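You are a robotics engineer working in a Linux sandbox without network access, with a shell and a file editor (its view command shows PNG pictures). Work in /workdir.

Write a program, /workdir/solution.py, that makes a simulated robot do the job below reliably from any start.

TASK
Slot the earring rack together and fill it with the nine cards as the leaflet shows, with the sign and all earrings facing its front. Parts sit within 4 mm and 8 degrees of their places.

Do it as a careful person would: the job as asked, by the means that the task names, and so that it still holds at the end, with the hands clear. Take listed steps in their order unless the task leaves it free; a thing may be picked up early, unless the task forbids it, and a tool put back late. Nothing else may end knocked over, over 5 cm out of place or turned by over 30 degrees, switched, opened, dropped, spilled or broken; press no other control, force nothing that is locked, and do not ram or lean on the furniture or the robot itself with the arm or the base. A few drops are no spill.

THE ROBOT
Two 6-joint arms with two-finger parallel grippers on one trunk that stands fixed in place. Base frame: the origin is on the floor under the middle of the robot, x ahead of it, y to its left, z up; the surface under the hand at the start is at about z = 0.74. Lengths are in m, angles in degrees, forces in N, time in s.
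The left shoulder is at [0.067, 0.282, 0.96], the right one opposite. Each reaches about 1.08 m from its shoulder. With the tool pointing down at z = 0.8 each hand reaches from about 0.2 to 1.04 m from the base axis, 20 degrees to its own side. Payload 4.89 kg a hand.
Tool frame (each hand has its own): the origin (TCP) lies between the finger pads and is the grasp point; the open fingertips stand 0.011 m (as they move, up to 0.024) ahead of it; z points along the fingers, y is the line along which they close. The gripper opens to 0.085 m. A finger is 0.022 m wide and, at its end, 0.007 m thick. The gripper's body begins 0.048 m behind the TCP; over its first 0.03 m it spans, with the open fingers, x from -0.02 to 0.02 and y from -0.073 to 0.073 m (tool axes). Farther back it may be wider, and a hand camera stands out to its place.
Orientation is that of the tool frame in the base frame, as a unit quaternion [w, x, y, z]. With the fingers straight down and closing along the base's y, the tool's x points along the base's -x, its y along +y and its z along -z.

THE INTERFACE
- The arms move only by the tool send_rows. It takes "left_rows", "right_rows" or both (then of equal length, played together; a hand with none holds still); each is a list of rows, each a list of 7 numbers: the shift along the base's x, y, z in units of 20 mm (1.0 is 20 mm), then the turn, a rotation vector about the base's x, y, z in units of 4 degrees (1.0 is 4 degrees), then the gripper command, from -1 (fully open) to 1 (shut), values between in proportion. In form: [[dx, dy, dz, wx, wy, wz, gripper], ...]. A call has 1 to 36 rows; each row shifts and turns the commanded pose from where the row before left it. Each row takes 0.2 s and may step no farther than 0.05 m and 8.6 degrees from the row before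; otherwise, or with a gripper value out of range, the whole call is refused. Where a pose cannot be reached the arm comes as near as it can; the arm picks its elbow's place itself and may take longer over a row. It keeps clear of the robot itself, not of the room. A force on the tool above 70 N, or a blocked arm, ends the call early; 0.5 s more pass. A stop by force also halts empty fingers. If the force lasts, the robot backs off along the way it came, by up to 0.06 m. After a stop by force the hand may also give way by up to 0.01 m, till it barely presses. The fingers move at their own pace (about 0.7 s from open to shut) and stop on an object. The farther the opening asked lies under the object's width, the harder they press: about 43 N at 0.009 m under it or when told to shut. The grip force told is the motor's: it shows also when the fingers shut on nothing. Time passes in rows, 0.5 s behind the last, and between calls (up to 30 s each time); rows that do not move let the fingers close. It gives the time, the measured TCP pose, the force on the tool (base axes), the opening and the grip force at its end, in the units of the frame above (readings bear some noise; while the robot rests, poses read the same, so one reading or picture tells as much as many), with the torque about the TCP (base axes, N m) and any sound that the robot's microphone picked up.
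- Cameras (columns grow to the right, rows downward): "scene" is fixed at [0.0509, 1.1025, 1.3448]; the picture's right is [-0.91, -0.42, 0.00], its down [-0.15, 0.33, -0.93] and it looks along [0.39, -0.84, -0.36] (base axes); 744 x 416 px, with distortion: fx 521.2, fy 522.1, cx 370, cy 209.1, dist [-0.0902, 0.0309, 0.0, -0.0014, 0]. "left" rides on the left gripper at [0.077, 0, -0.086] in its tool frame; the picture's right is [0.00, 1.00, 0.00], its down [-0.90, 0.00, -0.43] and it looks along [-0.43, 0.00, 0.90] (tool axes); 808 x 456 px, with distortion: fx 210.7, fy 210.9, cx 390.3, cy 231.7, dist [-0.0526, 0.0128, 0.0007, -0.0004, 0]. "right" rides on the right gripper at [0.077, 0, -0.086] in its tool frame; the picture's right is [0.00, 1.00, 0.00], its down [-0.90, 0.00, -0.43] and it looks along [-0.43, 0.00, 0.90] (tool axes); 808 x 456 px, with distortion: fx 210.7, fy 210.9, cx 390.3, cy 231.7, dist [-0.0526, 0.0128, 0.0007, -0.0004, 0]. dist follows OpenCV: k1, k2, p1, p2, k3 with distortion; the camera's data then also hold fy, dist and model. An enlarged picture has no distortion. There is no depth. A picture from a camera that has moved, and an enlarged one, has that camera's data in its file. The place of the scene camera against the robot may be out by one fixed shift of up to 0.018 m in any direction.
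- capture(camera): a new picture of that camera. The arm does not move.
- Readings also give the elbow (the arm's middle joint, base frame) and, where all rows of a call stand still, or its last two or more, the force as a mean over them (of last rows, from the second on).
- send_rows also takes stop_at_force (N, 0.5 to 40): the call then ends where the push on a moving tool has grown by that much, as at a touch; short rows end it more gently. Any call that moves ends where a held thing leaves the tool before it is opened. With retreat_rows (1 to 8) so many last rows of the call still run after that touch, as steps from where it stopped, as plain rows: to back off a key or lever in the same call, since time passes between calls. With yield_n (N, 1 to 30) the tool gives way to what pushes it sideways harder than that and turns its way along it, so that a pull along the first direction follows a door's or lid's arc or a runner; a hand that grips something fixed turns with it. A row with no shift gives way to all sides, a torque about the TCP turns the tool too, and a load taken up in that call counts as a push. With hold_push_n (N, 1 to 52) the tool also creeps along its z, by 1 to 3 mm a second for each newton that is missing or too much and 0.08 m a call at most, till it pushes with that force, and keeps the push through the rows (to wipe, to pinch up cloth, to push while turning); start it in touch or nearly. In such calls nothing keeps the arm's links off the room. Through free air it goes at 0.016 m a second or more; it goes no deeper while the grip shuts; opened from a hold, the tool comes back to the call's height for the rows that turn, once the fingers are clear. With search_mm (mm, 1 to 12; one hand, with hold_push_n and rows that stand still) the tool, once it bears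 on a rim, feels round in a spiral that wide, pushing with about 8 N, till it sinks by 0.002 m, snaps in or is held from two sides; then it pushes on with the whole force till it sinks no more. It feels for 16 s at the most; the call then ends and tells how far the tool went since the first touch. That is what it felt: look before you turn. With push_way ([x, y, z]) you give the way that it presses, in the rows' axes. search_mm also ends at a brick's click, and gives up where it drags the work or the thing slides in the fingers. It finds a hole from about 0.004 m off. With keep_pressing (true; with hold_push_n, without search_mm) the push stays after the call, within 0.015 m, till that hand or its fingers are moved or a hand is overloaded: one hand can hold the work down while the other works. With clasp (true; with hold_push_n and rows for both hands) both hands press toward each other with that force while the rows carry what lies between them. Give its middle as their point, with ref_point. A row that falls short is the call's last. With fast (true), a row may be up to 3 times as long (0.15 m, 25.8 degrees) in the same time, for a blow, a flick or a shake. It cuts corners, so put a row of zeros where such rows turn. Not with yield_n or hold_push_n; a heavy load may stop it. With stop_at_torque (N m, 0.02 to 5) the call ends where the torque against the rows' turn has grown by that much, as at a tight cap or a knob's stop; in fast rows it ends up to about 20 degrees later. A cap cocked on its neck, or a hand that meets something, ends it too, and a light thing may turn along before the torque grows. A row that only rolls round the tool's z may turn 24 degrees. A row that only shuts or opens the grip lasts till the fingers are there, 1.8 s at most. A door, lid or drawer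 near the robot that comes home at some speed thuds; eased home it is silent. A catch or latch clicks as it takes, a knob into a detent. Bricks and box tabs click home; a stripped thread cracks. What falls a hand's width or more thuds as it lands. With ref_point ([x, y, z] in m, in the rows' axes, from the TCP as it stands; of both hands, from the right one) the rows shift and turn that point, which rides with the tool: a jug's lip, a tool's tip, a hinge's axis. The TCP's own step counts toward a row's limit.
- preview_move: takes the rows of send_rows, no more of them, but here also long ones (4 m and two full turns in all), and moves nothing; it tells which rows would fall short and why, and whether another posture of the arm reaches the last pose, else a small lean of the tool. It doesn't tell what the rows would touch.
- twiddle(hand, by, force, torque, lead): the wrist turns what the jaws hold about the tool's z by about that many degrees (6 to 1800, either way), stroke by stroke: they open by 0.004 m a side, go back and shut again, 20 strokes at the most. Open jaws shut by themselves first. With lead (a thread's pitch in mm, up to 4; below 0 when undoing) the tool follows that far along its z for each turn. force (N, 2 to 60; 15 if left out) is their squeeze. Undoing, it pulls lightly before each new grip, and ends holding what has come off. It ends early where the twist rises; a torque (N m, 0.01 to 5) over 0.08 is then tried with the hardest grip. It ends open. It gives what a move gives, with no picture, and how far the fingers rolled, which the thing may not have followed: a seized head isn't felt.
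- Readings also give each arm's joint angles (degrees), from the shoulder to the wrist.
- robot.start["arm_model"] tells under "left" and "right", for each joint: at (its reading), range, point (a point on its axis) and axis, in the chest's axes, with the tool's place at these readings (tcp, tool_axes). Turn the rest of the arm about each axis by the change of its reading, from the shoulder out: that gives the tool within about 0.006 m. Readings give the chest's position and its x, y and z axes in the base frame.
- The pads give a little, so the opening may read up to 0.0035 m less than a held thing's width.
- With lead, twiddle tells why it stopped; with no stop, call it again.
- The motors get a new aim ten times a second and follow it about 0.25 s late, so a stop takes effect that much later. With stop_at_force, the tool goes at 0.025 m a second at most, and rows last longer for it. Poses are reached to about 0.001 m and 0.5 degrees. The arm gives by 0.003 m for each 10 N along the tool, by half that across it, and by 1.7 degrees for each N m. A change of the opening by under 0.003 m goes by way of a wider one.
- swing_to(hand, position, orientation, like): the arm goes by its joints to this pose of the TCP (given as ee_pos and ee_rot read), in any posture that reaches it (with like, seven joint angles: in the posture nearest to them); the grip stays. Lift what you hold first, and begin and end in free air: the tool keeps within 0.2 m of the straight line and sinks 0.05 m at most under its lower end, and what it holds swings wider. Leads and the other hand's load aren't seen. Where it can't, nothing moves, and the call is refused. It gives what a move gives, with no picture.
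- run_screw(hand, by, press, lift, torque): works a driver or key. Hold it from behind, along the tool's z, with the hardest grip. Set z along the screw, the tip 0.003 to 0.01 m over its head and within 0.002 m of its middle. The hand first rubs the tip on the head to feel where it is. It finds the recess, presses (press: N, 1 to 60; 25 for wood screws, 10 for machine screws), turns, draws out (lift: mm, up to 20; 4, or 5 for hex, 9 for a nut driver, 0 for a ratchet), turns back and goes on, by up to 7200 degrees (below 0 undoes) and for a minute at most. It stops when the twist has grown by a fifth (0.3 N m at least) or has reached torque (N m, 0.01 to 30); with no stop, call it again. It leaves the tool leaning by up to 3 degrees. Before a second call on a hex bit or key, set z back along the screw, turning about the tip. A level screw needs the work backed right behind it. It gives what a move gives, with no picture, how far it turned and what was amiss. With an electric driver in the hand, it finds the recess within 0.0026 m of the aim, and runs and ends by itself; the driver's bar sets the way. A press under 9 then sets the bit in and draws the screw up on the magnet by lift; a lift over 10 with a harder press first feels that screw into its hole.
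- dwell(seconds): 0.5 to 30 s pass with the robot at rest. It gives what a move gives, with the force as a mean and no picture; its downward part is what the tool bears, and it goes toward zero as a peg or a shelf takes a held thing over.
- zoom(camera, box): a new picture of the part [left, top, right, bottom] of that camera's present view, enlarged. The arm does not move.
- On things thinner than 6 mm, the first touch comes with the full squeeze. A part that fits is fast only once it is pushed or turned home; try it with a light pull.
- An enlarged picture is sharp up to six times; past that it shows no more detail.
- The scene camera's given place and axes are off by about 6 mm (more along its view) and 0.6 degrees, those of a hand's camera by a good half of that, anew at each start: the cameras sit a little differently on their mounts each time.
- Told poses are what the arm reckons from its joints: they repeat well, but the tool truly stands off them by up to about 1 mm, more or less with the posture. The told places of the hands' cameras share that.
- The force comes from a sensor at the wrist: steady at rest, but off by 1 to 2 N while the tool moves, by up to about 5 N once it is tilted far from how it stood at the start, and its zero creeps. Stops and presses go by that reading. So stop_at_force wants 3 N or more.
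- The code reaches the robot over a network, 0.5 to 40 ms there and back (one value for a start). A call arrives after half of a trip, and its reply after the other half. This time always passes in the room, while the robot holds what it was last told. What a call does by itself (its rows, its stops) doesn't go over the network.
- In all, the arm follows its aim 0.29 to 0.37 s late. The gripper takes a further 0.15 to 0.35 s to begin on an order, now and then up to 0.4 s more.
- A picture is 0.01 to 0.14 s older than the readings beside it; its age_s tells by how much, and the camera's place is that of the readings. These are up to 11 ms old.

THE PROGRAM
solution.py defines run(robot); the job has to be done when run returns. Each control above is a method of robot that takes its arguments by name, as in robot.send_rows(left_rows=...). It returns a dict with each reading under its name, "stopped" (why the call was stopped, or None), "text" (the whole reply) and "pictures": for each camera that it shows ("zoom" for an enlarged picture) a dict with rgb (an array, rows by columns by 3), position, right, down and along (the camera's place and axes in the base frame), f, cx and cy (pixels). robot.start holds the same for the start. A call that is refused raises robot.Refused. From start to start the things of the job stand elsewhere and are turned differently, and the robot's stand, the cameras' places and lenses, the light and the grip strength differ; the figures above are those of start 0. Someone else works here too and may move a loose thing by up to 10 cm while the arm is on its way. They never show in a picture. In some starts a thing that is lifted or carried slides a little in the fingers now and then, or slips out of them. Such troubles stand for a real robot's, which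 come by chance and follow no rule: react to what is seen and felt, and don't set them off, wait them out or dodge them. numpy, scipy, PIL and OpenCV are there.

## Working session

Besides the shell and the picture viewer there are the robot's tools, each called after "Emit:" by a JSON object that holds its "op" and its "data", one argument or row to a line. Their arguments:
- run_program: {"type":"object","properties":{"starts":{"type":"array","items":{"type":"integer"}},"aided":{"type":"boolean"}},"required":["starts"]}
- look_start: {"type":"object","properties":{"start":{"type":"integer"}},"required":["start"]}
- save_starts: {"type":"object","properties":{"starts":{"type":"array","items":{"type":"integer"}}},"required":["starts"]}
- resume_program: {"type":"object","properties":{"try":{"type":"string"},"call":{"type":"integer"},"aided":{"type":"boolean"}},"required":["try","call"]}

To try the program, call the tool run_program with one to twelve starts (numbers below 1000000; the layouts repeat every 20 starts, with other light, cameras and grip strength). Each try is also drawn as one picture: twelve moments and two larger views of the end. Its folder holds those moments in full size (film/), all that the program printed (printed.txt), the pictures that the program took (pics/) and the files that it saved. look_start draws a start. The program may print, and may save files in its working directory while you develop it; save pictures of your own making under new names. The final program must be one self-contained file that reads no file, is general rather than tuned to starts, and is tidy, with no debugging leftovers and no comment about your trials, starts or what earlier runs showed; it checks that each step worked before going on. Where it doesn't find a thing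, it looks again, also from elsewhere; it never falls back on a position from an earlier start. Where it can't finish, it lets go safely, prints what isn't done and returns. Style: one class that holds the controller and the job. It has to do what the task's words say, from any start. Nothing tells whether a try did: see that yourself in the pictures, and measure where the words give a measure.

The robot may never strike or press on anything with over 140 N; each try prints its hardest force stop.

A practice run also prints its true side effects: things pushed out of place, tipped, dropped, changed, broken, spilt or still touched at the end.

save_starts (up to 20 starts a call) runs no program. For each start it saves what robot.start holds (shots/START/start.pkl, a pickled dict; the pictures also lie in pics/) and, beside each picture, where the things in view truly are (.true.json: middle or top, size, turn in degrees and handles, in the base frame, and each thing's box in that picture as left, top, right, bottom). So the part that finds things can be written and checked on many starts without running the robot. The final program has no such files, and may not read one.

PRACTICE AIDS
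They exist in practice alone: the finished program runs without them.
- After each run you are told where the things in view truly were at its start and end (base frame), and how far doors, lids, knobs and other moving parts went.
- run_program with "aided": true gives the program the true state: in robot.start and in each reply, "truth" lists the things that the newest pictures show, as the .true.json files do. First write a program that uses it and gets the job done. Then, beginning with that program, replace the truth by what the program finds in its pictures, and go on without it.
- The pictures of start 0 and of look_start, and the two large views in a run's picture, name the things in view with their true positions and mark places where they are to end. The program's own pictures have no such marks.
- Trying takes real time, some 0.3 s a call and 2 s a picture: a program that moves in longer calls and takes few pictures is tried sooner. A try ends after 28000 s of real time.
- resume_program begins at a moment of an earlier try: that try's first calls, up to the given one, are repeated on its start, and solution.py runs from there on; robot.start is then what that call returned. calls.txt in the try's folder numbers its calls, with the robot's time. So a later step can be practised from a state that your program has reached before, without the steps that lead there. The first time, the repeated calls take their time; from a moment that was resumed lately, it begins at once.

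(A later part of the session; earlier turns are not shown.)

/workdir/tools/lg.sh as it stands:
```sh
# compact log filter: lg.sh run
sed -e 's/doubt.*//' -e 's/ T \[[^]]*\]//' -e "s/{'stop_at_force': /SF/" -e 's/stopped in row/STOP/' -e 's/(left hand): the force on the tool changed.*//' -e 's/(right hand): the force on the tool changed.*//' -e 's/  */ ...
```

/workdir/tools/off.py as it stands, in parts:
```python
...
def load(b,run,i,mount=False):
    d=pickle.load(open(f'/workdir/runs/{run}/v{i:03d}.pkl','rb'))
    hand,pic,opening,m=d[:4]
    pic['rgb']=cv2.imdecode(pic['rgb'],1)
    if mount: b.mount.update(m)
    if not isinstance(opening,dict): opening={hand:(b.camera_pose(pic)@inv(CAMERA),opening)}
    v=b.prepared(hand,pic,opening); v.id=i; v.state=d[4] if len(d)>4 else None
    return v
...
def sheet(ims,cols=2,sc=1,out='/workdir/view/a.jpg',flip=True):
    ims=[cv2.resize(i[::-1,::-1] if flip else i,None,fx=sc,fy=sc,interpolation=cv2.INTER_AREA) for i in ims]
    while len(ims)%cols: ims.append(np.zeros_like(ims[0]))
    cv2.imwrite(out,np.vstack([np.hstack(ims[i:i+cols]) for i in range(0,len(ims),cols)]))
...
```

Emit:
{"op": "run_program", "data": {
  "starts": [2,4,6,7,8,9,10,15,16,17,18,19],
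  "aided": true
}}

```text
start 2: the program ran to its end; ended at 832 s after 345 calls; force stops 0; side effects: none; picture: runs/010_start2/film.png
truly, at the start (base frame, m): rack base middle [0.607, -0.076, 0.749], turned 93.0 degrees; stepped side panel middle [0.847, 0.22, 0.846], turned -109.0 degrees; stepped side panel middle [0.829, 0.169, 0.846], turned -109.0 degrees; slotted rail middle [0.475, -0.304, 0.751], turned -13.0 degrees; black earring card middle [0.511, 0.189, 0.779], turned -91.0 degrees; black earring card middle [0.55, 0.117, 0.779], turned -91.0 degrees; black earring card middle [0.592, 0.26, 0.779], turned -91.0 degrees; slotted rail middle [0.63, -0.399, 0.751], turned -85.0 degrees; white earring card middle [0.512, 0.261, 0.779], turned -91.0 degrees; white earring card middle [0.551, 0.189, 0.779], turned -91.0 degrees; white earring card middle [0.59, 0.116, 0.779], turned -91.0 degrees; slotted rail middle [0.689, -0.48, 0.751], turned -91.0 degrees; brown earring card middle [0.51, 0.117, 0.779], turned -91.0 degrees; brown earring card middle [0.552, 0.261, 0.779], turned -91.0 degrees; brown earring card middle [0.591, 0.188, 0.779], turned -91.0 degrees; green sign middle [0.814, -0.414, 0.769], turned -89.0 degrees
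truly, at the end (base frame, m): rack base middle [0.605, -0.076, 0.749], turned 93.0 degrees; stepped side panel middle [0.601, 0.009, 0.846], turned 93.0 degrees; stepped side panel middle [0.61, -0.161, 0.846], turned 93.0 degrees; slotted rail middle [0.654, -0.074, 0.782], turned -87.0 degrees; black earring card middle [0.658, -0.074, 0.815], turned 93.0 degrees; black earring card middle [0.654, -0.01, 0.815], turned 93.0 degrees; black earring card middle [0.66, -0.138, 0.815], turned 93.0 degrees; slotted rail middle [0.574, -0.078, 0.842], turned -87.0 degrees; white earring card middle [0.621, -0.14, 0.845], turned 93.0 degrees; white earring card middle [0.617, -0.076, 0.845], turned 92.0 degrees; white earring card middle [0.615, -0.012, 0.845], turned 93.0 degrees; slotted rail middle [0.614, -0.076, 0.812], turned -87.0 degrees; brown earring card middle [0.574, -0.014, 0.875], turned 93.0 degrees; brown earring card middle [0.581, -0.142, 0.875], turned 93.0 degrees; brown earring card middle [0.577, -0.078, 0.875], turned 93.0 degrees; green sign middle [0.546, -0.079, 0.941], turned 93.0 degrees
t 832.2 pics 111 real 1284

start 4: the program ran to its end; ended at 412 s after 177 calls; force stops 0; side effects: none; picture: runs/010_start4/film.png
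truly, at the start (base frame, m): rack base middle [0.618, -0.118, 0.749], turned 12.0 degrees; stepped side panel middle [0.831, 0.117, 0.846], turned -97.0 degrees; stepped side panel middle [0.824, 0.063, 0.846], turned -97.0 degrees; slotted rail middle [0.47, -0.489, 0.751], turned -51.0 degrees; black earring card middle [0.463, 0.164, 0.779], turned -119.0 degrees; black earring card middle [0.463, 0.081, 0.779], turned -119.0 degrees; black earring card middle [0.568, 0.188, 0.779], turned -119.0 degrees; slotted rail middle [0.398, -0.229, 0.751], turned -120.0 degrees; white earring card middle [0.498, 0.227, 0.779], turned -119.0 degrees; white earring card middle [0.498, 0.144, 0.779], turned -119.0 degrees; white earring card middle [0.498, 0.062, 0.779], turned -119.0 degrees; slotted rail middle [0.585, -0.386, 0.751], turned -90.0 degrees; brown earring card middle [0.428, 0.101, 0.779], turned -119.0 degrees; brown earring card middle [0.533, 0.207, 0.779], turned -119.0 degrees; brown earring card middle [0.533, 0.125, 0.779], turned -119.0 degrees; green sign middle [0.7, -0.387, 0.769], turned -80.0 degrees
truly, at the end (base frame, m): rack base middle [0.619, -0.118, 0.749], turned 13.0 degrees; stepped side panel middle [0.702, -0.1, 0.846], turned 13.0 degrees; stepped side panel middle [0.536, -0.137, 0.846], turned 13.0 degrees; slotted rail middle [0.629, -0.165, 0.782], turned 13.0 degrees; black earring card middle [0.463, 0.164, 0.779], turned -119.0 degrees; black earring card middle [0.685, -0.182, 0.765], turned 13.0 degrees; black earring card middle [0.568, 0.188, 0.779], turned -119.0 degrees; slotted rail middle [0.612, -0.087, 0.842], turned -167.0 degrees; white earring card middle [0.498, 0.227, 0.779], turned -119.0 degrees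; white earring card middle [0.498, 0.144, 0.779], turned -119.0 degrees; white earring card middle [0.497, 0.062, 0.779], turned -119.0 degrees; slotted rail middle [0.621, -0.126, 0.812], turned -168.0 degrees; brown earring card middle [0.428, 0.101, 0.779], turned -119.0 degrees; brown earring card middle [0.533, 0.207, 0.779], turned -119.0 degrees; brown earring card middle [0.533, 0.125, 0.779], turned -119.0 degrees; green sign middle [0.7, -0.387, 0.769], turned -80.0 degrees
stray[0])
    ~~~~~~~~~~~^^^^^^^^^^^^^^^^^
  File "solution.py", line 896, in locate
    raise Setback("the %s was not found again" % part.name)
<run_path>.Setback: the black card was not found again

t 412.4 pics 64 real 548

start 6: the program ran to its end; ended at 765 s after 318 calls; force stops 0; side effects: none; picture: runs/010_start6/film.png
truly, at the start (base frame, m): rack base middle [0.575, 0.014, 0.749], turned 52.0 degrees; stepped side panel middle [0.791, 0.259, 0.846], turned -84.0 degrees; stepped side panel middle [0.797, 0.205, 0.846], turned -84.0 degrees; slotted rail middle [0.516, -0.295, 0.751], turned 107.0 degrees; black earring card middle [0.507, 0.303, 0.779], turned -110.0 degrees; black earring card middle [0.519, 0.222, 0.779], turned -110.0 degrees; black earring card middle [0.607, 0.343, 0.779], turned -110.0 degrees; slotted rail middle [0.627, -0.272, 0.751], turned -93.0 degrees; white earring card middle [0.531, 0.371, 0.779], turned -110.0 degrees; white earring card middle [0.544, 0.29, 0.779], turned -110.0 degrees; white earring card middle [0.557, 0.208, 0.779], turned -110.0 degrees; slotted rail middle [0.695, -0.274, 0.751], turned -94.0 degrees; brown earring card middle [0.482, 0.236, 0.779], turned -110.0 degrees; brown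 earring card middle [0.569, 0.357, 0.779], turned -110.0 degrees; brown earring card middle [0.582, 0.276, 0.779], turned -110.0 degrees; green sign middle [0.777, -0.145, 0.769], turned -91.0 degrees
truly, at the end (base frame, m): rack base middle [0.575, 0.014, 0.749], turned 52.0 degrees; stepped side panel middle [0.627, 0.081, 0.846], turned 53.0 degrees; stepped side panel middle [0.523, -0.054, 0.846], turned 52.0 degrees; slotted rail middle [0.613, -0.015, 0.782], turned 52.0 degrees; black earring card middle [0.616, -0.018, 0.815], turned 52.0 degrees; black earring card middle [0.655, 0.033, 0.815], turned 52.0 degrees; black earring card middle [0.577, -0.068, 0.815], turned 52.0 degrees; slotted rail middle [0.55, 0.034, 0.842], turned -128.0 degrees; white earring card middle [0.545, -0.044, 0.845], turned 53.0 degrees; white earring card middle [0.624, 0.058, 0.845], turned 53.0 degrees; white earring card middle [0.584, 0.006, 0.845], turned 53.0 degrees; slotted rail middle [0.581, 0.009, 0.812], turned -127.0 degrees; brown earring card middle [0.553, 0.032, 0.875], turned 52.0 degrees; brown earring card middle [0.513, -0.019, 0.875], turned 52.0 degrees; brown earring card middle [0.591, 0.083, 0.875], turned 52.0 degrees; green sign middle [0.528, 0.051, 0.941], turned 52.0 degrees
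t 765.0 pics 103 real 1235

start 7: the program ran to its end; ended at 10 s after 7 calls; force stops 0; side effects: none; picture: runs/010_start7/film.png
truly, at the start (base frame, m): rack base middle [0.731, -0.059, 0.749], turned 10.0 degrees; stepped side panel middle [0.969, 0.136, 0.846], turned -53.0 degrees; stepped side panel middle [1.002, 0.093, 0.846], turned -53.0 degrees; slotted rail middle [0.649, -0.461, 0.751], turned 84.0 degrees; black earring card middle [0.596, 0.227, 0.779], turned -117.0 degrees; black earring card middle [0.599, 0.144, 0.779], turned -117.0 degrees; black earring card middle [0.7, 0.254, 0.779], turned -117.0 degrees; slotted rail middle [0.787, -0.314, 0.751], turned -86.0 degrees; white earring card middle [0.629, 0.291, 0.779], turned -117.0 degrees; white earring card middle [0.632, 0.209, 0.779], turned -117.0 degrees; white earring card middle [0.634, 0.126, 0.779], turned -117.0 degrees; slotted rail middle [0.509, -0.265, 0.751], turned 83.0 degrees; brown earring card middle [0.563, 0.163, 0.779], turned -117.0 degrees; brown earring card middle [0.664, 0.273, 0.779], turned -117.0 degrees; brown earring card middle [0.667, 0.19, 0.779], turned -117.0 degrees; green sign middle [0.86, -0.409, 0.769], turned -88.0 degrees
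truly, at the end (base frame, m): rack base middle [0.731, -0.059, 0.749], turned 10.0 degrees; stepped side panel middle [0.969, 0.136, 0.846], turned -53.0 degrees; stepped side panel middle [1.002, 0.093, 0.846], turned -53.0 degrees; slotted rail middle [0.649, -0.461, 0.751], turned 84.0 degrees; black earring card middle [0.596, 0.227, 0.779], turned -117.0 degrees; black earring card middle [0.599, 0.144, 0.779], turned -117.0 degrees; black earring card middle [0.7, 0.254, 0.779], turned -117.0 degrees; slotted rail middle [0.787, -0.314, 0.751], turned -86.0 degrees; white earring card middle [0.629, 0.291, 0.779], turned -117.0 degrees; white earring card middle [0.632, 0.209, 0.779], turned -117.0 degrees; white earring card middle [0.634, 0.126, 0.779], turned -117.0 degrees; slotted rail middle [0.509, -0.265, 0.751], turned 83.0 degrees; brown earring card middle [0.563, 0.163, 0.779], turned -117.0 degrees; brown earring card middle [0.664, 0.273, 0.779], turned -117.0 degrees; brown earring card middle [0.667, 0.19, 0.779], turned -117.0 degrees; green sign middle [0.86, -0.409, 0.769], turned -88.0 degrees
g(hand))
    ~~~~~~~~~~~^^^^^^^^^^^^^^^^^^^^^^^^^^
  File "solution.py", line 511, in travel
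    raise Setback("the %s hand has no free way" % hand)
<run_path>.Setback: the right hand has no free way

t 9.7 pics 2 real 11

start 8: the program ran to its end; ended at 788 s after 328 calls; force stops 0; side effects: none; picture: runs/010_start8/film.png
truly, at the start (base frame, m): rack base middle [0.662, -0.071, 0.749], turned 102.0 degrees; stepped side panel middle [0.908, 0.114, 0.846], turned -56.0 degrees; stepped side panel middle [0.937, 0.069, 0.846], turned -56.0 degrees; slotted rail middle [0.615, -0.352, 0.751], turned -70.0 degrees; black earring card middle [0.592, 0.233, 0.779], turned -114.0 degrees; black earring card middle [0.6, 0.151, 0.779], turned -114.0 degrees; black earring card middle [0.695, 0.266, 0.779], turned -114.0 degrees; slotted rail middle [0.47, -0.258, 0.751], turned 67.0 degrees; white earring card middle [0.621, 0.299, 0.779], turned -114.0 degrees; white earring card middle [0.629, 0.217, 0.779], turned -114.0 degrees; white earring card middle [0.636, 0.135, 0.779], turned -114.0 degrees; slotted rail middle [0.718, -0.367, 0.751], turned -84.0 degrees; brown earring card middle [0.563, 0.167, 0.779], turned -114.0 degrees; brown earring card middle [0.658, 0.282, 0.779], turned -114.0 degrees; brown earring card middle [0.665, 0.2, 0.779], turned -114.0 degrees; green sign middle [0.798, -0.404, 0.769], turned -84.0 degrees
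truly, at the end (base frame, m): rack base middle [0.661, -0.072, 0.749], turned 102.0 degrees; stepped side panel middle [0.643, 0.011, 0.846], turned 102.0 degrees; stepped side panel middle [0.679, -0.155, 0.846], turned 102.0 degrees; slotted rail middle [0.629, -0.079, 0.842], turned -78.0 degrees; black earring card middle [0.712, -0.06, 0.815], turned 102.0 degrees; black earring card middle [0.698, 0.002, 0.815], turned 102.0 degrees; black earring card middle [0.725, -0.123, 0.815], turned 102.0 degrees; slotted rail middle [0.708, -0.062, 0.782], turned 102.0 degrees; white earring card middle [0.686, -0.132, 0.845], turned 102.0 degrees; white earring card middle [0.672, -0.069, 0.845], turned 102.0 degrees; white earring card middle [0.659, -0.007, 0.845], turned 102.0 degrees; slotted rail middle [0.669, -0.07, 0.812], turned -78.0 degrees; brown earring card middle [0.62, -0.016, 0.875], turned 102.0 degrees; brown earring card middle [0.646, -0.14, 0.875], turned 102.0 degrees; brown earring card middle [0.633, -0.078, 0.875], turned 102.0 degrees; green sign middle [0.602, -0.085, 0.941], turned 102.0 degrees
t 787.8 pics 105 real 1386

start 9: the program ran to its end; ended at 390 s after 169 calls; force stops 0; side effects: none; picture: runs/010_start9/film.png
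truly, at the start (base frame, m): rack base middle [0.484, -0.057, 0.749], turned 98.0 degrees; stepped side panel middle [0.872, 0.286, 0.846], turned -83.0 degrees; stepped side panel middle [0.878, 0.232, 0.846], turned -83.0 degrees; slotted rail middle [0.467, -0.312, 0.751], turned -109.0 degrees; black earring card middle [0.661, 0.288, 0.779], turned -82.0 degrees; black earring card middle [0.71, 0.222, 0.779], turned -82.0 degrees; black earring card middle [0.731, 0.37, 0.779], turned -82.0 degrees; slotted rail middle [0.662, -0.227, 0.751], turned -82.0 degrees; white earring card middle [0.651, 0.36, 0.779], turned -82.0 degrees; white earring card middle [0.701, 0.294, 0.779], turned -82.0 degrees; white earring card middle [0.75, 0.228, 0.779], turned -82.0 degrees; slotted rail middle [0.719, -0.221, 0.751], turned -92.0 degrees; brown earring card middle [0.671, 0.217, 0.779], turned -82.0 degrees; brown earring card middle [0.691, 0.365, 0.779], turned -82.0 degrees; brown earring card middle [0.74, 0.299, 0.779], turned -82.0 degrees; green sign middle [0.819, -0.238, 0.769], turned -91.0 degrees
truly, at the end (base frame, m): rack base middle [0.484, -0.057, 0.749], turned 98.0 degrees; stepped side panel middle [0.472, 0.027, 0.846], turned 98.0 degrees; stepped side panel middle [0.496, -0.141, 0.846], turned 98.0 degrees; slotted rail middle [0.532, -0.051, 0.782], turned -82.0 degrees; black earring card middle [0.661, 0.288, 0.779], turned -82.0 degrees; black earring card middle [0.639, 0.12, 0.743], turned -20.0 degrees; black earring card middle [0.731, 0.37, 0.779], turned -82.0 degrees; slotted rail middle [0.492, -0.056, 0.812], turned -82.0 degrees; white earring card middle [0.651, 0.36, 0.779], turned -82.0 degrees; white earring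 card middle [0.701, 0.294, 0.779], turned -82.0 degrees; white earring card middle [0.75, 0.228, 0.779], turned -82.0 degrees; slotted rail middle [0.452, -0.061, 0.842], turned -82.0 degrees; brown earring card middle [0.671, 0.217, 0.779], turned -82.0 degrees; brown earring card middle [0.691, 0.365, 0.779], turned -82.0 degrees; brown earring card middle [0.74, 0.299, 0.779], turned -82.0 degrees; green sign middle [0.819, -0.238, 0.769], turned -91.0 degrees
stray[0])
    ~~~~~~~~~~~^^^^^^^^^^^^^^^^^
  File "solution.py", line 896, in locate
    raise Setback("the %s was not found again" % part.name)
<run_path>.Setback: the black card was not found again

t 389.8 pics 60 real 540

start 10: the program ran to its end; ended at 721 s after 305 calls; force stops 0; side effects: none; picture: runs/010_start10/film.png
truly, at the start (base frame, m): rack base middle [0.412, -0.017, 0.749], turned -79.0 degrees; stepped side panel middle [0.718, 0.344, 0.846], turned -122.0 degrees; stepped side panel middle [0.69, 0.298, 0.846], turned -122.0 degrees; slotted rail middle [0.453, -0.342, 0.751], turned -78.0 degrees; black earring card middle [0.462, 0.331, 0.779], turned -104.0 degrees; black earring card middle [0.484, 0.252, 0.779], turned -104.0 degrees; black earring card middle [0.557, 0.382, 0.779], turned -104.0 degrees; slotted rail middle [0.59, -0.31, 0.751], turned -84.0 degrees; white earring card middle [0.479, 0.401, 0.779], turned -104.0 degrees; white earring card middle [0.501, 0.322, 0.779], turned -104.0 degrees; white earring card middle [0.523, 0.243, 0.779], turned -104.0 degrees; slotted rail middle [0.723, 0.047, 0.751], turned 76.0 degrees; brown earring card middle [0.445, 0.261, 0.779], turned -104.0 degrees; brown earring card middle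 [0.518, 0.392, 0.779], turned -104.0 degrees; brown earring card middle [0.54, 0.312, 0.779], turned -104.0 degrees; green sign middle [0.681, -0.285, 0.769], turned -77.0 degrees
truly, at the end (base frame, m): rack base middle [0.412, -0.017, 0.749], turned -79.0 degrees; stepped side panel middle [0.396, 0.067, 0.846], turned -79.0 degrees; stepped side panel middle [0.428, -0.1, 0.846], turned -79.0 degrees; slotted rail middle [0.365, -0.026, 0.782], turned 101.0 degrees; black earring card middle [0.361, -0.027, 0.815], turned -79.0 degrees; black earring card middle [0.35, 0.037, 0.815], turned -79.0 degrees; black earring card middle [0.373, -0.089, 0.815], turned -79.0 degrees; slotted rail middle [0.405, -0.019, 0.812], turned 101.0 degrees; white earring card middle [0.412, -0.082, 0.845], turned -79.0 degrees; white earring card middle [0.389, 0.043, 0.845], turned -79.0 degrees; white earring card middle [0.402, -0.019, 0.845], turned -79.0 degrees; slotted rail middle [0.444, -0.011, 0.842], turned 101.0 degrees; brown earring card middle [0.44, -0.012, 0.875], turned -79.0 degrees; brown earring card middle [0.452, -0.075, 0.875], turned -79.0 degrees; brown earring card middle [0.428, 0.051, 0.875], turned -79.0 degrees; green sign middle [0.471, -0.006, 0.941], turned -79.0 degrees
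t 720.9 pics 95 real 1092

start 15: the program ran to its end; ended at 672 s after 298 calls; force stops 0; side effects: none; picture: runs/010_start15/film.png
truly, at the start (base frame, m): rack base middle [0.661, -0.029, 0.749], turned -167.0 degrees; stepped side panel middle [0.917, 0.171, 0.846], turned -124.0 degrees; stepped side panel middle [0.887, 0.127, 0.846], turned -124.0 degrees; slotted rail middle [0.551, -0.31, 0.751], turned -121.0 degrees; black earring card middle [0.537, 0.223, 0.779], turned -79.0 degrees; black earring card middle [0.59, 0.16, 0.779], turned -79.0 degrees; black earring card middle [0.602, 0.309, 0.779], turned -79.0 degrees; slotted rail middle [0.669, -0.363, 0.751], turned -90.0 degrees; white earring card middle [0.524, 0.294, 0.779], turned -79.0 degrees; white earring card middle [0.576, 0.231, 0.779], turned -79.0 degrees; white earring card middle [0.629, 0.167, 0.779], turned -79.0 degrees; slotted rail middle [0.717, -0.274, 0.751], turned -89.0 degrees; brown earring card middle [0.55, 0.153, 0.779], turned -79.0 degrees; brown earring card middle [0.563, 0.302, 0.779], turned -79.0 degrees; brown earring card middle [0.616, 0.238, 0.779], turned -79.0 degrees; green sign middle [0.793, -0.297, 0.769], turned -91.0 degrees
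truly, at the end (base frame, m): rack base middle [0.661, -0.029, 0.749], turned -167.0 degrees; stepped side panel middle [0.744, -0.01, 0.846], turned -167.0 degrees; stepped side panel middle [0.578, -0.048, 0.846], turned -167.0 degrees; slotted rail middle [0.66, -0.021, 0.812], turned -167.0 degrees; black earring card middle [0.65, 0.022, 0.815], turned -167.0 degrees; black earring card middle [0.712, 0.036, 0.815], turned -167.0 degrees; black earring card middle [0.588, 0.007, 0.815], turned -167.0 degrees; slotted rail middle [0.668, -0.06, 0.842], turned -167.0 degrees; white earring card middle [0.597, -0.032, 0.845], turned -167.0 degrees; white earring card middle [0.721, -0.003, 0.845], turned -167.0 degrees; white earring card middle [0.659, -0.017, 0.845], turned -167.0 degrees; slotted rail middle [0.65, 0.018, 0.782], turned -167.0 degrees; brown earring card middle [0.668, -0.057, 0.875], turned -167.0 degrees; brown earring card middle [0.605, -0.071, 0.875], turned -167.0 degrees; brown earring card middle [0.73, -0.043, 0.875], turned -167.0 degrees; green sign middle [0.675, -0.088, 0.941], turned -167.0 degrees
t 671.7 pics 97 real 1044

start 16: the program ran to its end; ended at 710 s after 306 calls; force stops 0; side effects: none; picture: runs/010_start16/film.png
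truly, at the start (base frame, m): rack base middle [0.58, 0.023, 0.749], turned 18.0 degrees; stepped side panel middle [0.794, 0.279, 0.846], turned -66.0 degrees; stepped side panel middle [0.816, 0.229, 0.846], turned -66.0 degrees; slotted rail middle [0.481, -0.269, 0.751], turned 65.0 degrees; black earring card middle [0.538, 0.341, 0.779], turned -118.0 degrees; black earring card middle [0.539, 0.258, 0.779], turned -118.0 degrees; black earring card middle [0.643, 0.366, 0.779], turned -118.0 degrees; slotted rail middle [0.654, -0.244, 0.751], turned -78.0 degrees; white earring card middle [0.572, 0.404, 0.779], turned -118.0 degrees; white earring card middle [0.573, 0.322, 0.779], turned -118.0 degrees; white earring card middle [0.574, 0.239, 0.779], turned -118.0 degrees; slotted rail middle [0.719, -0.254, 0.751], turned -90.0 degrees; brown earring card middle [0.504, 0.278, 0.779], turned -118.0 degrees; brown earring card middle [0.607, 0.385, 0.779], turned -118.0 degrees; brown earring card middle [0.608, 0.303, 0.779], turned -118.0 degrees; green sign middle [0.78, -0.304, 0.769], turned -91.0 degrees
truly, at the end (base frame, m): rack base middle [0.58, 0.022, 0.749], turned 19.0 degrees; stepped side panel middle [0.661, 0.049, 0.846], turned 19.0 degrees; stepped side panel middle [0.5, -0.005, 0.846], turned 19.0 degrees; slotted rail middle [0.595, -0.023, 0.782], turned 18.0 degrees; black earring card middle [0.596, -0.027, 0.815], turned 18.0 degrees; black earring card middle [0.657, -0.007, 0.815], turned 18.0 degrees; black earring card middle [0.536, -0.046, 0.815], turned 18.0 degrees; slotted rail middle [0.57, 0.053, 0.842], turned -161.0 degrees; white earring card middle [0.524, -0.008, 0.845], turned 19.0 degrees; white earring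 card middle [0.645, 0.032, 0.845], turned 18.0 degrees; white earring card middle [0.585, 0.011, 0.845], turned 18.0 degrees; slotted rail middle [0.583, 0.015, 0.812], turned -162.0 degrees; brown earring card middle [0.571, 0.049, 0.875], turned 19.0 degrees; brown earring card middle [0.573, 0.402, 0.761], turned -119.0 degrees; brown earring card middle [0.51, 0.029, 0.875], turned 18.0 degrees; green sign middle [0.78, -0.304, 0.769], turned -91.0 degrees
stray[0])
    ~~~~~~~~~~~^^^^^^^^^^^^^^^^^
  File "solution.py", line 896, in locate
    raise Setback("the %s was not found again" % part.name)
<run_path>.Setback: the brown card was not found again

t 710.0 pics 102 real 1083

start 17: the program ran to its end; ended at 718 s after 323 calls; force stops 0; side effects: none; picture: runs/010_start17/film.png
truly, at the start (base frame, m): rack base middle [0.639, -0.022, 0.749], turned 176.0 degrees; stepped side panel middle [0.815, 0.18, 0.846], turned -89.0 degrees; stepped side panel middle [0.816, 0.126, 0.846], turned -89.0 degrees; slotted rail middle [0.519, -0.296, 0.751], turned -88.0 degrees; black earring card middle [0.563, 0.238, 0.779], turned -79.0 degrees; black earring card middle [0.615, 0.175, 0.779], turned -79.0 degrees; black earring card middle [0.628, 0.324, 0.779], turned -79.0 degrees; slotted rail middle [0.585, -0.297, 0.751], turned 85.0 degrees; white earring card middle [0.55, 0.309, 0.779], turned -79.0 degrees; white earring card middle [0.602, 0.246, 0.779], turned -79.0 degrees; white earring card middle [0.655, 0.182, 0.779], turned -79.0 degrees; slotted rail middle [0.666, -0.309, 0.751], turned -105.0 degrees; brown earring card middle [0.576, 0.168, 0.779], turned -79.0 degrees; brown earring card middle [0.589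, 0.316, 0.779], turned -79.0 degrees; brown earring card middle [0.641, 0.253, 0.779], turned -79.0 degrees; green sign middle [0.758, -0.309, 0.769], turned -89.0 degrees
truly, at the end (base frame, m): rack base middle [0.64, -0.022, 0.749], turned 176.0 degrees; stepped side panel middle [0.724, -0.028, 0.846], turned 176.0 degrees; stepped side panel middle [0.555, -0.017, 0.846], turned 176.0 degrees; slotted rail middle [0.643, 0.025, 0.782], turned 176.0 degrees; black earring card middle [0.643, 0.028, 0.815], turned 176.0 degrees; black earring card middle [0.707, 0.025, 0.815], turned 176.0 degrees; black earring card middle [0.58, 0.033, 0.815], turned 176.0 degrees; slotted rail middle [0.64, -0.014, 0.812], turned -3.0 degrees; white earring card middle [0.705, -0.015, 0.845], turned 177.0 degrees; white earring card middle [0.577, -0.007, 0.845], turned 177.0 degrees; white earring card middle [0.641, -0.01, 0.845], turned 177.0 degrees; slotted rail middle [0.638, -0.054, 0.842], turned 177.0 degrees; brown earring card middle [0.639, -0.05, 0.875], turned 177.0 degrees; brown earring card middle [0.702, -0.054, 0.875], turned 177.0 degrees; brown earring card middle [0.574, -0.047, 0.875], turned 176.0 degrees; green sign middle [0.636, -0.082, 0.941], turned 177.0 degrees
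t 718.0 pics 108 real 1187

start 18: the program ran to its end; ended at 769 s after 337 calls; force stops 0; side effects: none; picture: runs/010_start18/film.png
truly, at the start (base frame, m): rack base middle [0.587, 0.012, 0.749], turned 38.0 degrees; stepped side panel middle [0.696, 0.369, 0.846], turned -58.0 degrees; stepped side panel middle [0.725, 0.323, 0.846], turned -58.0 degrees; slotted rail middle [0.479, -0.378, 0.751], turned 44.0 degrees; black earring card middle [0.418, 0.289, 0.779], turned -70.0 degrees; black earring card middle [0.48, 0.235, 0.779], turned -70.0 degrees; black earring card middle [0.469, 0.384, 0.779], turned -70.0 degrees; slotted rail middle [0.403, -0.207, 0.751], turned -166.0 degrees; white earring card middle [0.394, 0.357, 0.779], turned -70.0 degrees; white earring card middle [0.456, 0.303, 0.779], turned -70.0 degrees; white earring card middle [0.518, 0.249, 0.779], turned -70.0 degrees; slotted rail middle [0.6, -0.29, 0.751], turned -88.0 degrees; brown earring card middle [0.443, 0.222, 0.779], turned -70.0 degrees; brown earring card middle [0.431, 0.371, 0.779], turned -70.0 degrees; brown earring card middle [0.493, 0.317, 0.779], turned -70.0 degrees; green sign middle [0.708, -0.311, 0.769], turned -90.0 degrees
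truly, at the end (base frame, m): rack base middle [0.588, 0.012, 0.749], turned 38.0 degrees; stepped side panel middle [0.655, 0.064, 0.846], turned 38.0 degrees; stepped side panel middle [0.521, -0.041, 0.846], turned 38.0 degrees; slotted rail middle [0.618, -0.026, 0.782], turned 38.0 degrees; black earring card middle [0.621, -0.029, 0.815], turned 38.0 degrees; black earring card middle [0.671, 0.011, 0.815], turned 38.0 degrees; black earring card middle [0.57, -0.068, 0.815], turned 38.0 degrees; slotted rail middle [0.593, 0.005, 0.812], turned -142.0 degrees; white earring card middle [0.545, -0.037, 0.845], turned 38.0 degrees; white earring card middle [0.646, 0.042, 0.845], turned 38.0 degrees; white earring card middle [0.595, 0.002, 0.845], turned 38.0 degrees; slotted rail middle [0.569, 0.037, 0.842], turned -142.0 degrees; brown earring card middle [0.57, 0.034, 0.875], turned 38.0 degrees; brown earring card middle [0.621, 0.073, 0.875], turned 38.0 degrees; brown earring card middle [0.521, -0.006, 0.875], turned 38.0 degrees; green sign middle [0.551, 0.059, 0.941], turned 38.0 degrees
t 768.8 pics 107 real 1258

start 19: the program ran to its end; ended at 771 s after 340 calls; force stops 0; side effects: none; picture: runs/010_start19/film.png
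truly, at the start (base frame, m): rack base middle [0.649, 0.034, 0.749], turned -22.0 degrees; stepped side panel middle [0.821, 0.291, 0.846], turned -77.0 degrees; stepped side panel middle [0.833, 0.239, 0.846], turned -77.0 degrees; slotted rail middle [0.432, -0.204, 0.751], turned -92.0 degrees; black earring card middle [0.549, 0.3, 0.779], turned -85.0 degrees; black earring card middle [0.595, 0.232, 0.779], turned -85.0 degrees; black earring card middle [0.623, 0.379, 0.779], turned -85.0 degrees; slotted rail middle [0.565, -0.289, 0.751], turned -62.0 degrees; white earring card middle [0.543, 0.372, 0.779], turned -85.0 degrees; white earring card middle [0.589, 0.304, 0.779], turned -85.0 degrees; white earring card middle [0.634, 0.235, 0.779], turned -85.0 degrees; slotted rail middle [0.665, -0.247, 0.751], turned -88.0 degrees; brown earring card middle [0.555, 0.229, 0.779], turned -85.0 degrees; brown earring card middle [0.583, 0.375, 0.779], turned -85.0 degrees; brown earring card middle [0.629, 0.307, 0.779], turned -85.0 degrees; green sign middle [0.76, -0.288, 0.769], turned -79.0 degrees
truly, at the end (base frame, m): rack base middle [0.649, 0.034, 0.749], turned -23.0 degrees; stepped side panel middle [0.571, 0.066, 0.846], turned -22.0 degrees; stepped side panel middle [0.727, 0.001, 0.846], turned -22.0 degrees; slotted rail middle [0.661, 0.063, 0.842], turned 157.0 degrees; black earring card middle [0.63, -0.015, 0.815], turned -23.0 degrees; black earring card middle [0.571, 0.011, 0.815], turned -22.0 degrees; black earring card middle [0.688, -0.039, 0.815], turned -22.0 degrees; slotted rail middle [0.631, -0.011, 0.782], turned 157.0 degrees; white earring card middle [0.704, -0.001, 0.845], turned -22.0 degrees; white earring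 card middle [0.586, 0.047, 0.845], turned -22.0 degrees; white earring card middle [0.645, 0.023, 0.845], turned -22.0 degrees; slotted rail middle [0.646, 0.026, 0.812], turned -22.0 degrees; brown earring card middle [0.661, 0.06, 0.875], turned -23.0 degrees; brown earring card middle [0.719, 0.036, 0.875], turned -22.0 degrees; brown earring card middle [0.601, 0.084, 0.875], turned -23.0 degrees; green sign middle [0.672, 0.089, 0.941], turned -22.0 degrees
t 771.1 pics 113 real 1198
```

```bash
cd /workdir/tools && for s in 2 4 6 8 9 10 15 16 17 18 19; do echo "== $s"; sh lg.sh 010_start$s | grep -B3 'SETBACK.*slipped' | grep -v fit | cut -c1-150;  sh lg.sh 010_start$s | grep 'LOCATE\|SETBACK' | grep -v 'slipped' | uniq -f2 | head -4 | cut -c1-150; done; for s in 4 9 16; do sh lg.sh 010_start$s | grep TRUTH | tail -2; done
```

```text
== 2
[103 t254] PLAN rail [687.96 -481.51 740.1 ] right tip [0. 0. 7.] z [0. 0. -1.] x [-1. 0. -0.] seat [0. -8. 55.]
[107 t269] play r 12 SF7} err [-0.37 0.14 0.33 -0.48 0.17 0.17] F [0. 1.1 0.1] w42.5 
[108 t273] SETBACK the rail slipped out of the fingers
--
[285 t681] PLAN brown card [554.96 260.5 747.06] left tip [8. 0. 50.] z [-0. 0. -1.] x [1. -0. -0.] seat [-64. 32. 97.]
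[288 t692] play l 10 SF7} err [-0.96 0.69 0.26 0.24 0.08 0.22] F [-1.4 0.7 0. ] w16.7 
[289 t694] SETBACK the brown card slipped out of the fingers
--
[312 t749] PLAN sign [812.91 -414.66 746.63] right tip [-10. 0. 23.] z [0. 0. -1.] x [-1. 0. -0.] seat [0. 60. 172.]
[316 t768] play r 12 SF7} err [-0.19 0.45 0.17 0.16 0.16 0.2 ] F [-0.3 1.1 0.1] w24.5 
[317 t772] SETBACK the sign slipped out of the fingers
[114 t286] LOCATE rail 0.85 [0.4 0.55 0.7 -0.05 -0.08 1.32] [689.34 -480.35 752.05]
[290 t695] SETBACK the left hand was held up: STOP 1 (left hand): the held thing left the tool; the commanded pose is now the measured one
[296 t710] LOCATE brown card 0.9 [-0.43 1.69 0.46 1.95 0.08 0.22] [552.37 260.78 779.67]
[323 t784] LOCATE sign 0.95 [-0.02 -1.01 -1.12 -1.62 -0.11 0.05] [812.04 -415.21 768.01]
== 4
[147 t348] play l 5 err [-0.41 0.58 0.95 0. 0. 0.16] F [-0.1 0.3 0.1] w1.2 
[147 t348] held [0.2 -2.29 -0.1 ] 0
[148 t353] held [0.15 -2.2 -0.1 ] 0
[148 t360] SETBACK the black card slipped out of the fingers
[154 t370] LOCATE black card 0.25 [105.94 322.24 131.73 -3.95 -7.57 129.33] [691. -164.65 921.59]
[154 t370] SETBACK the black card was not found again
[160 t383] LOCATE black card 0.28 [100.46 313.17 128.37 0.64 1.15 118.06] [685.91 -159.96 917.89]
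[160 t383] SETBACK the black card was not found again
== 6
== 8
[279 t657] PLAN brown card [661.89 281.39 746.33] left tip [8. 0. 50.] z [0. 0. -1.] x [-1. 0. -0.] seat [-64. 32. 97.]
[282 t667] play l 10 SF7} err [0.14 -0.19 0.55 0.16 -0.03 -0.05] F [-0.3 -0.2 0.7] w16.9 
[283 t670] SETBACK the brown card slipped out of the fingers
[284 t672] SETBACK the left hand was held up: STOP 2 (left hand): the held thing left the tool; the commanded pose is now the measured one
[290 t687] LOCATE brown card 0.94 [-0.85 0.17 0.28 0.12 0.06 -0.08] [659.36 283.56 778.82]
== 9
[138 t325] play l 10 SF7} err [-0.09 0.43 0.03 -0.16 -0.01 0.56] F [0.4 -0.1 0.3] w17.2 
[140 t327] play l 5 err [-0.27 0.3 0.63 0. 0. 0.56] F [0. 0.1 -0.1] w1.3 
[140 t327] held [-0.5 -1.85 -0.48] 0
[140 t333] SETBACK the black card slipped out of the fingers
[146 t345] LOCATE black card 0.25 [4.45 -10.99 -4.82 10.51 2.1 -1.05] [694.8 214.54 771.58]
[146 t345] SETBACK the black card was not found again
[152 t358] LOCATE black card 0.26 [5.24 -11.67 -4.91 10.46 1.66 -1.48] [693.77 214.24 772.34]
[152 t358] SETBACK the black card was not found again
== 10
== 15
[118 t279] SETBACK the rail was not where it had been
== 16
[275 t641] play l 10 SF7} err [-0.17 0.05 -0.03 -0.12 0.2 -0.02] F [0. -0.2 0.6] w16.7 
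[277 t644] play l 5 err [-0.43 0.2 -0.23 0.35 0.08 -0.02] F [0.1 -0.1 -0.4] w1.4 
[277 t644] held [-0.56 -2.19 0.11] 1
[277 t648] SETBACK the brown card slipped out of the fingers
[283 t664] LOCATE brown card 0.46 [-0.27 1.26 0.79 12.24 -0.03 -0.3 ] [601.94 388.09 778.15]
[283 t664] SETBACK the brown card was not found again
[289 t678] LOCATE brown card 0.42 [-0.62 -0.77 -0.46 10.37 0.99 0.79] [600.87 387.56 777.42]
[289 t678] SETBACK the brown card was not found again
== 17
== 18
[92 t227] play r 6 err [0.76 1.11 0.16 -0.13 0.32 0.17] F [-0.3 -0.2 -1.2] w21.9 
[92 t227] held [-1.79 -1.39 0.67] 0
[94 t237] held [-1.93 -1.25 0.77] 0
[94 t239] SETBACK the rail slipped out of the fingers
--
[131 t313] PLAN rail [599.39 -289.87 739.76] right tip [0. 0. 7.] z [-0.17 0. -0.98] x [-0.98 0. 0.17] seat [0. 32. 85.]
[134 t322] play r 12 SF7} err [0.36 0.06 0.16 -0.29 -0.21 -0.52] F [-0.7 -0.2 0.3] w42.4 
[135 t326] SETBACK the rail slipped out of the fingers
[100 t250] LOCATE rail 0.95 [-1.7 -9.66 0.92 -1.4 0.18 -0.41] [484.19 -383.67 751.64]
[141 t338] LOCATE rail 0.91 [-0.29 -4.63 0.4 -1.27 0.12 -4.49] [602.35 -289.4 751.77]
== 19
[137 t312] PLAN black card [599.35 231.23 746.98] left tip [0. 0. 50.] z [0. 0. -1.] x [-1. 0. -0.] seat [-64. -48. 37.]
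[140 t320] play l 10 SF7} err [-0.55 0.06 0.38 0.15 0.17 -0.12] F [0.2 0.1 0.5] w16.6 
[141 t323] SETBACK the black card slipped out of the fingers
[88 t205] SETBACK the rail was not where it had been
[148 t343] LOCATE black card 0.61 [1.14 0.6 -0.62 0.55 -0.12 0.59] [595.45 229.61 778.07]
[140 t336] TRUTH slotted rail [612. -87. 842.] -167.0 0
[149 t363] TRUTH black earring card [685. -182. 765.] 13.0 144
[132 t307] TRUTH slotted rail [452. -61. 842.] -82.0 0
[141 t336] TRUTH black earring card [639. 120. 743.] -20.0 90
[269 t625] TRUTH brown earring card [510. 29. 875.] 18.0 0
[278 t655] TRUTH brown earring card [573. 402. 761.] -119.0 90
```

```bash
cd /workdir/tools && cat > raw.py <<'E'
from off import *
ims=[]
for a in sys.argv[3:]:
    run,i=a.split(':'); d=pickle.load(open(f'/workdir/runs/{run}/v{int(i):03d}.pkl','rb')); im=cv2.imdecode(d[1]['rgb'],1)[::-1,::-1,::-1].copy()
    cv2.putText(im,a,(5,25),0,0.7,(255,255,255),2); ims.append(im)
sheet(ims,int(sys.argv[1]),float(sys.argv[2]),flip=False)
E
python3 raw.py 3 0.62 010_start4:{60,61,62} 010_start9:{56,57,58} 010_start16:{98,99,100}
```

```text
(no output)
```

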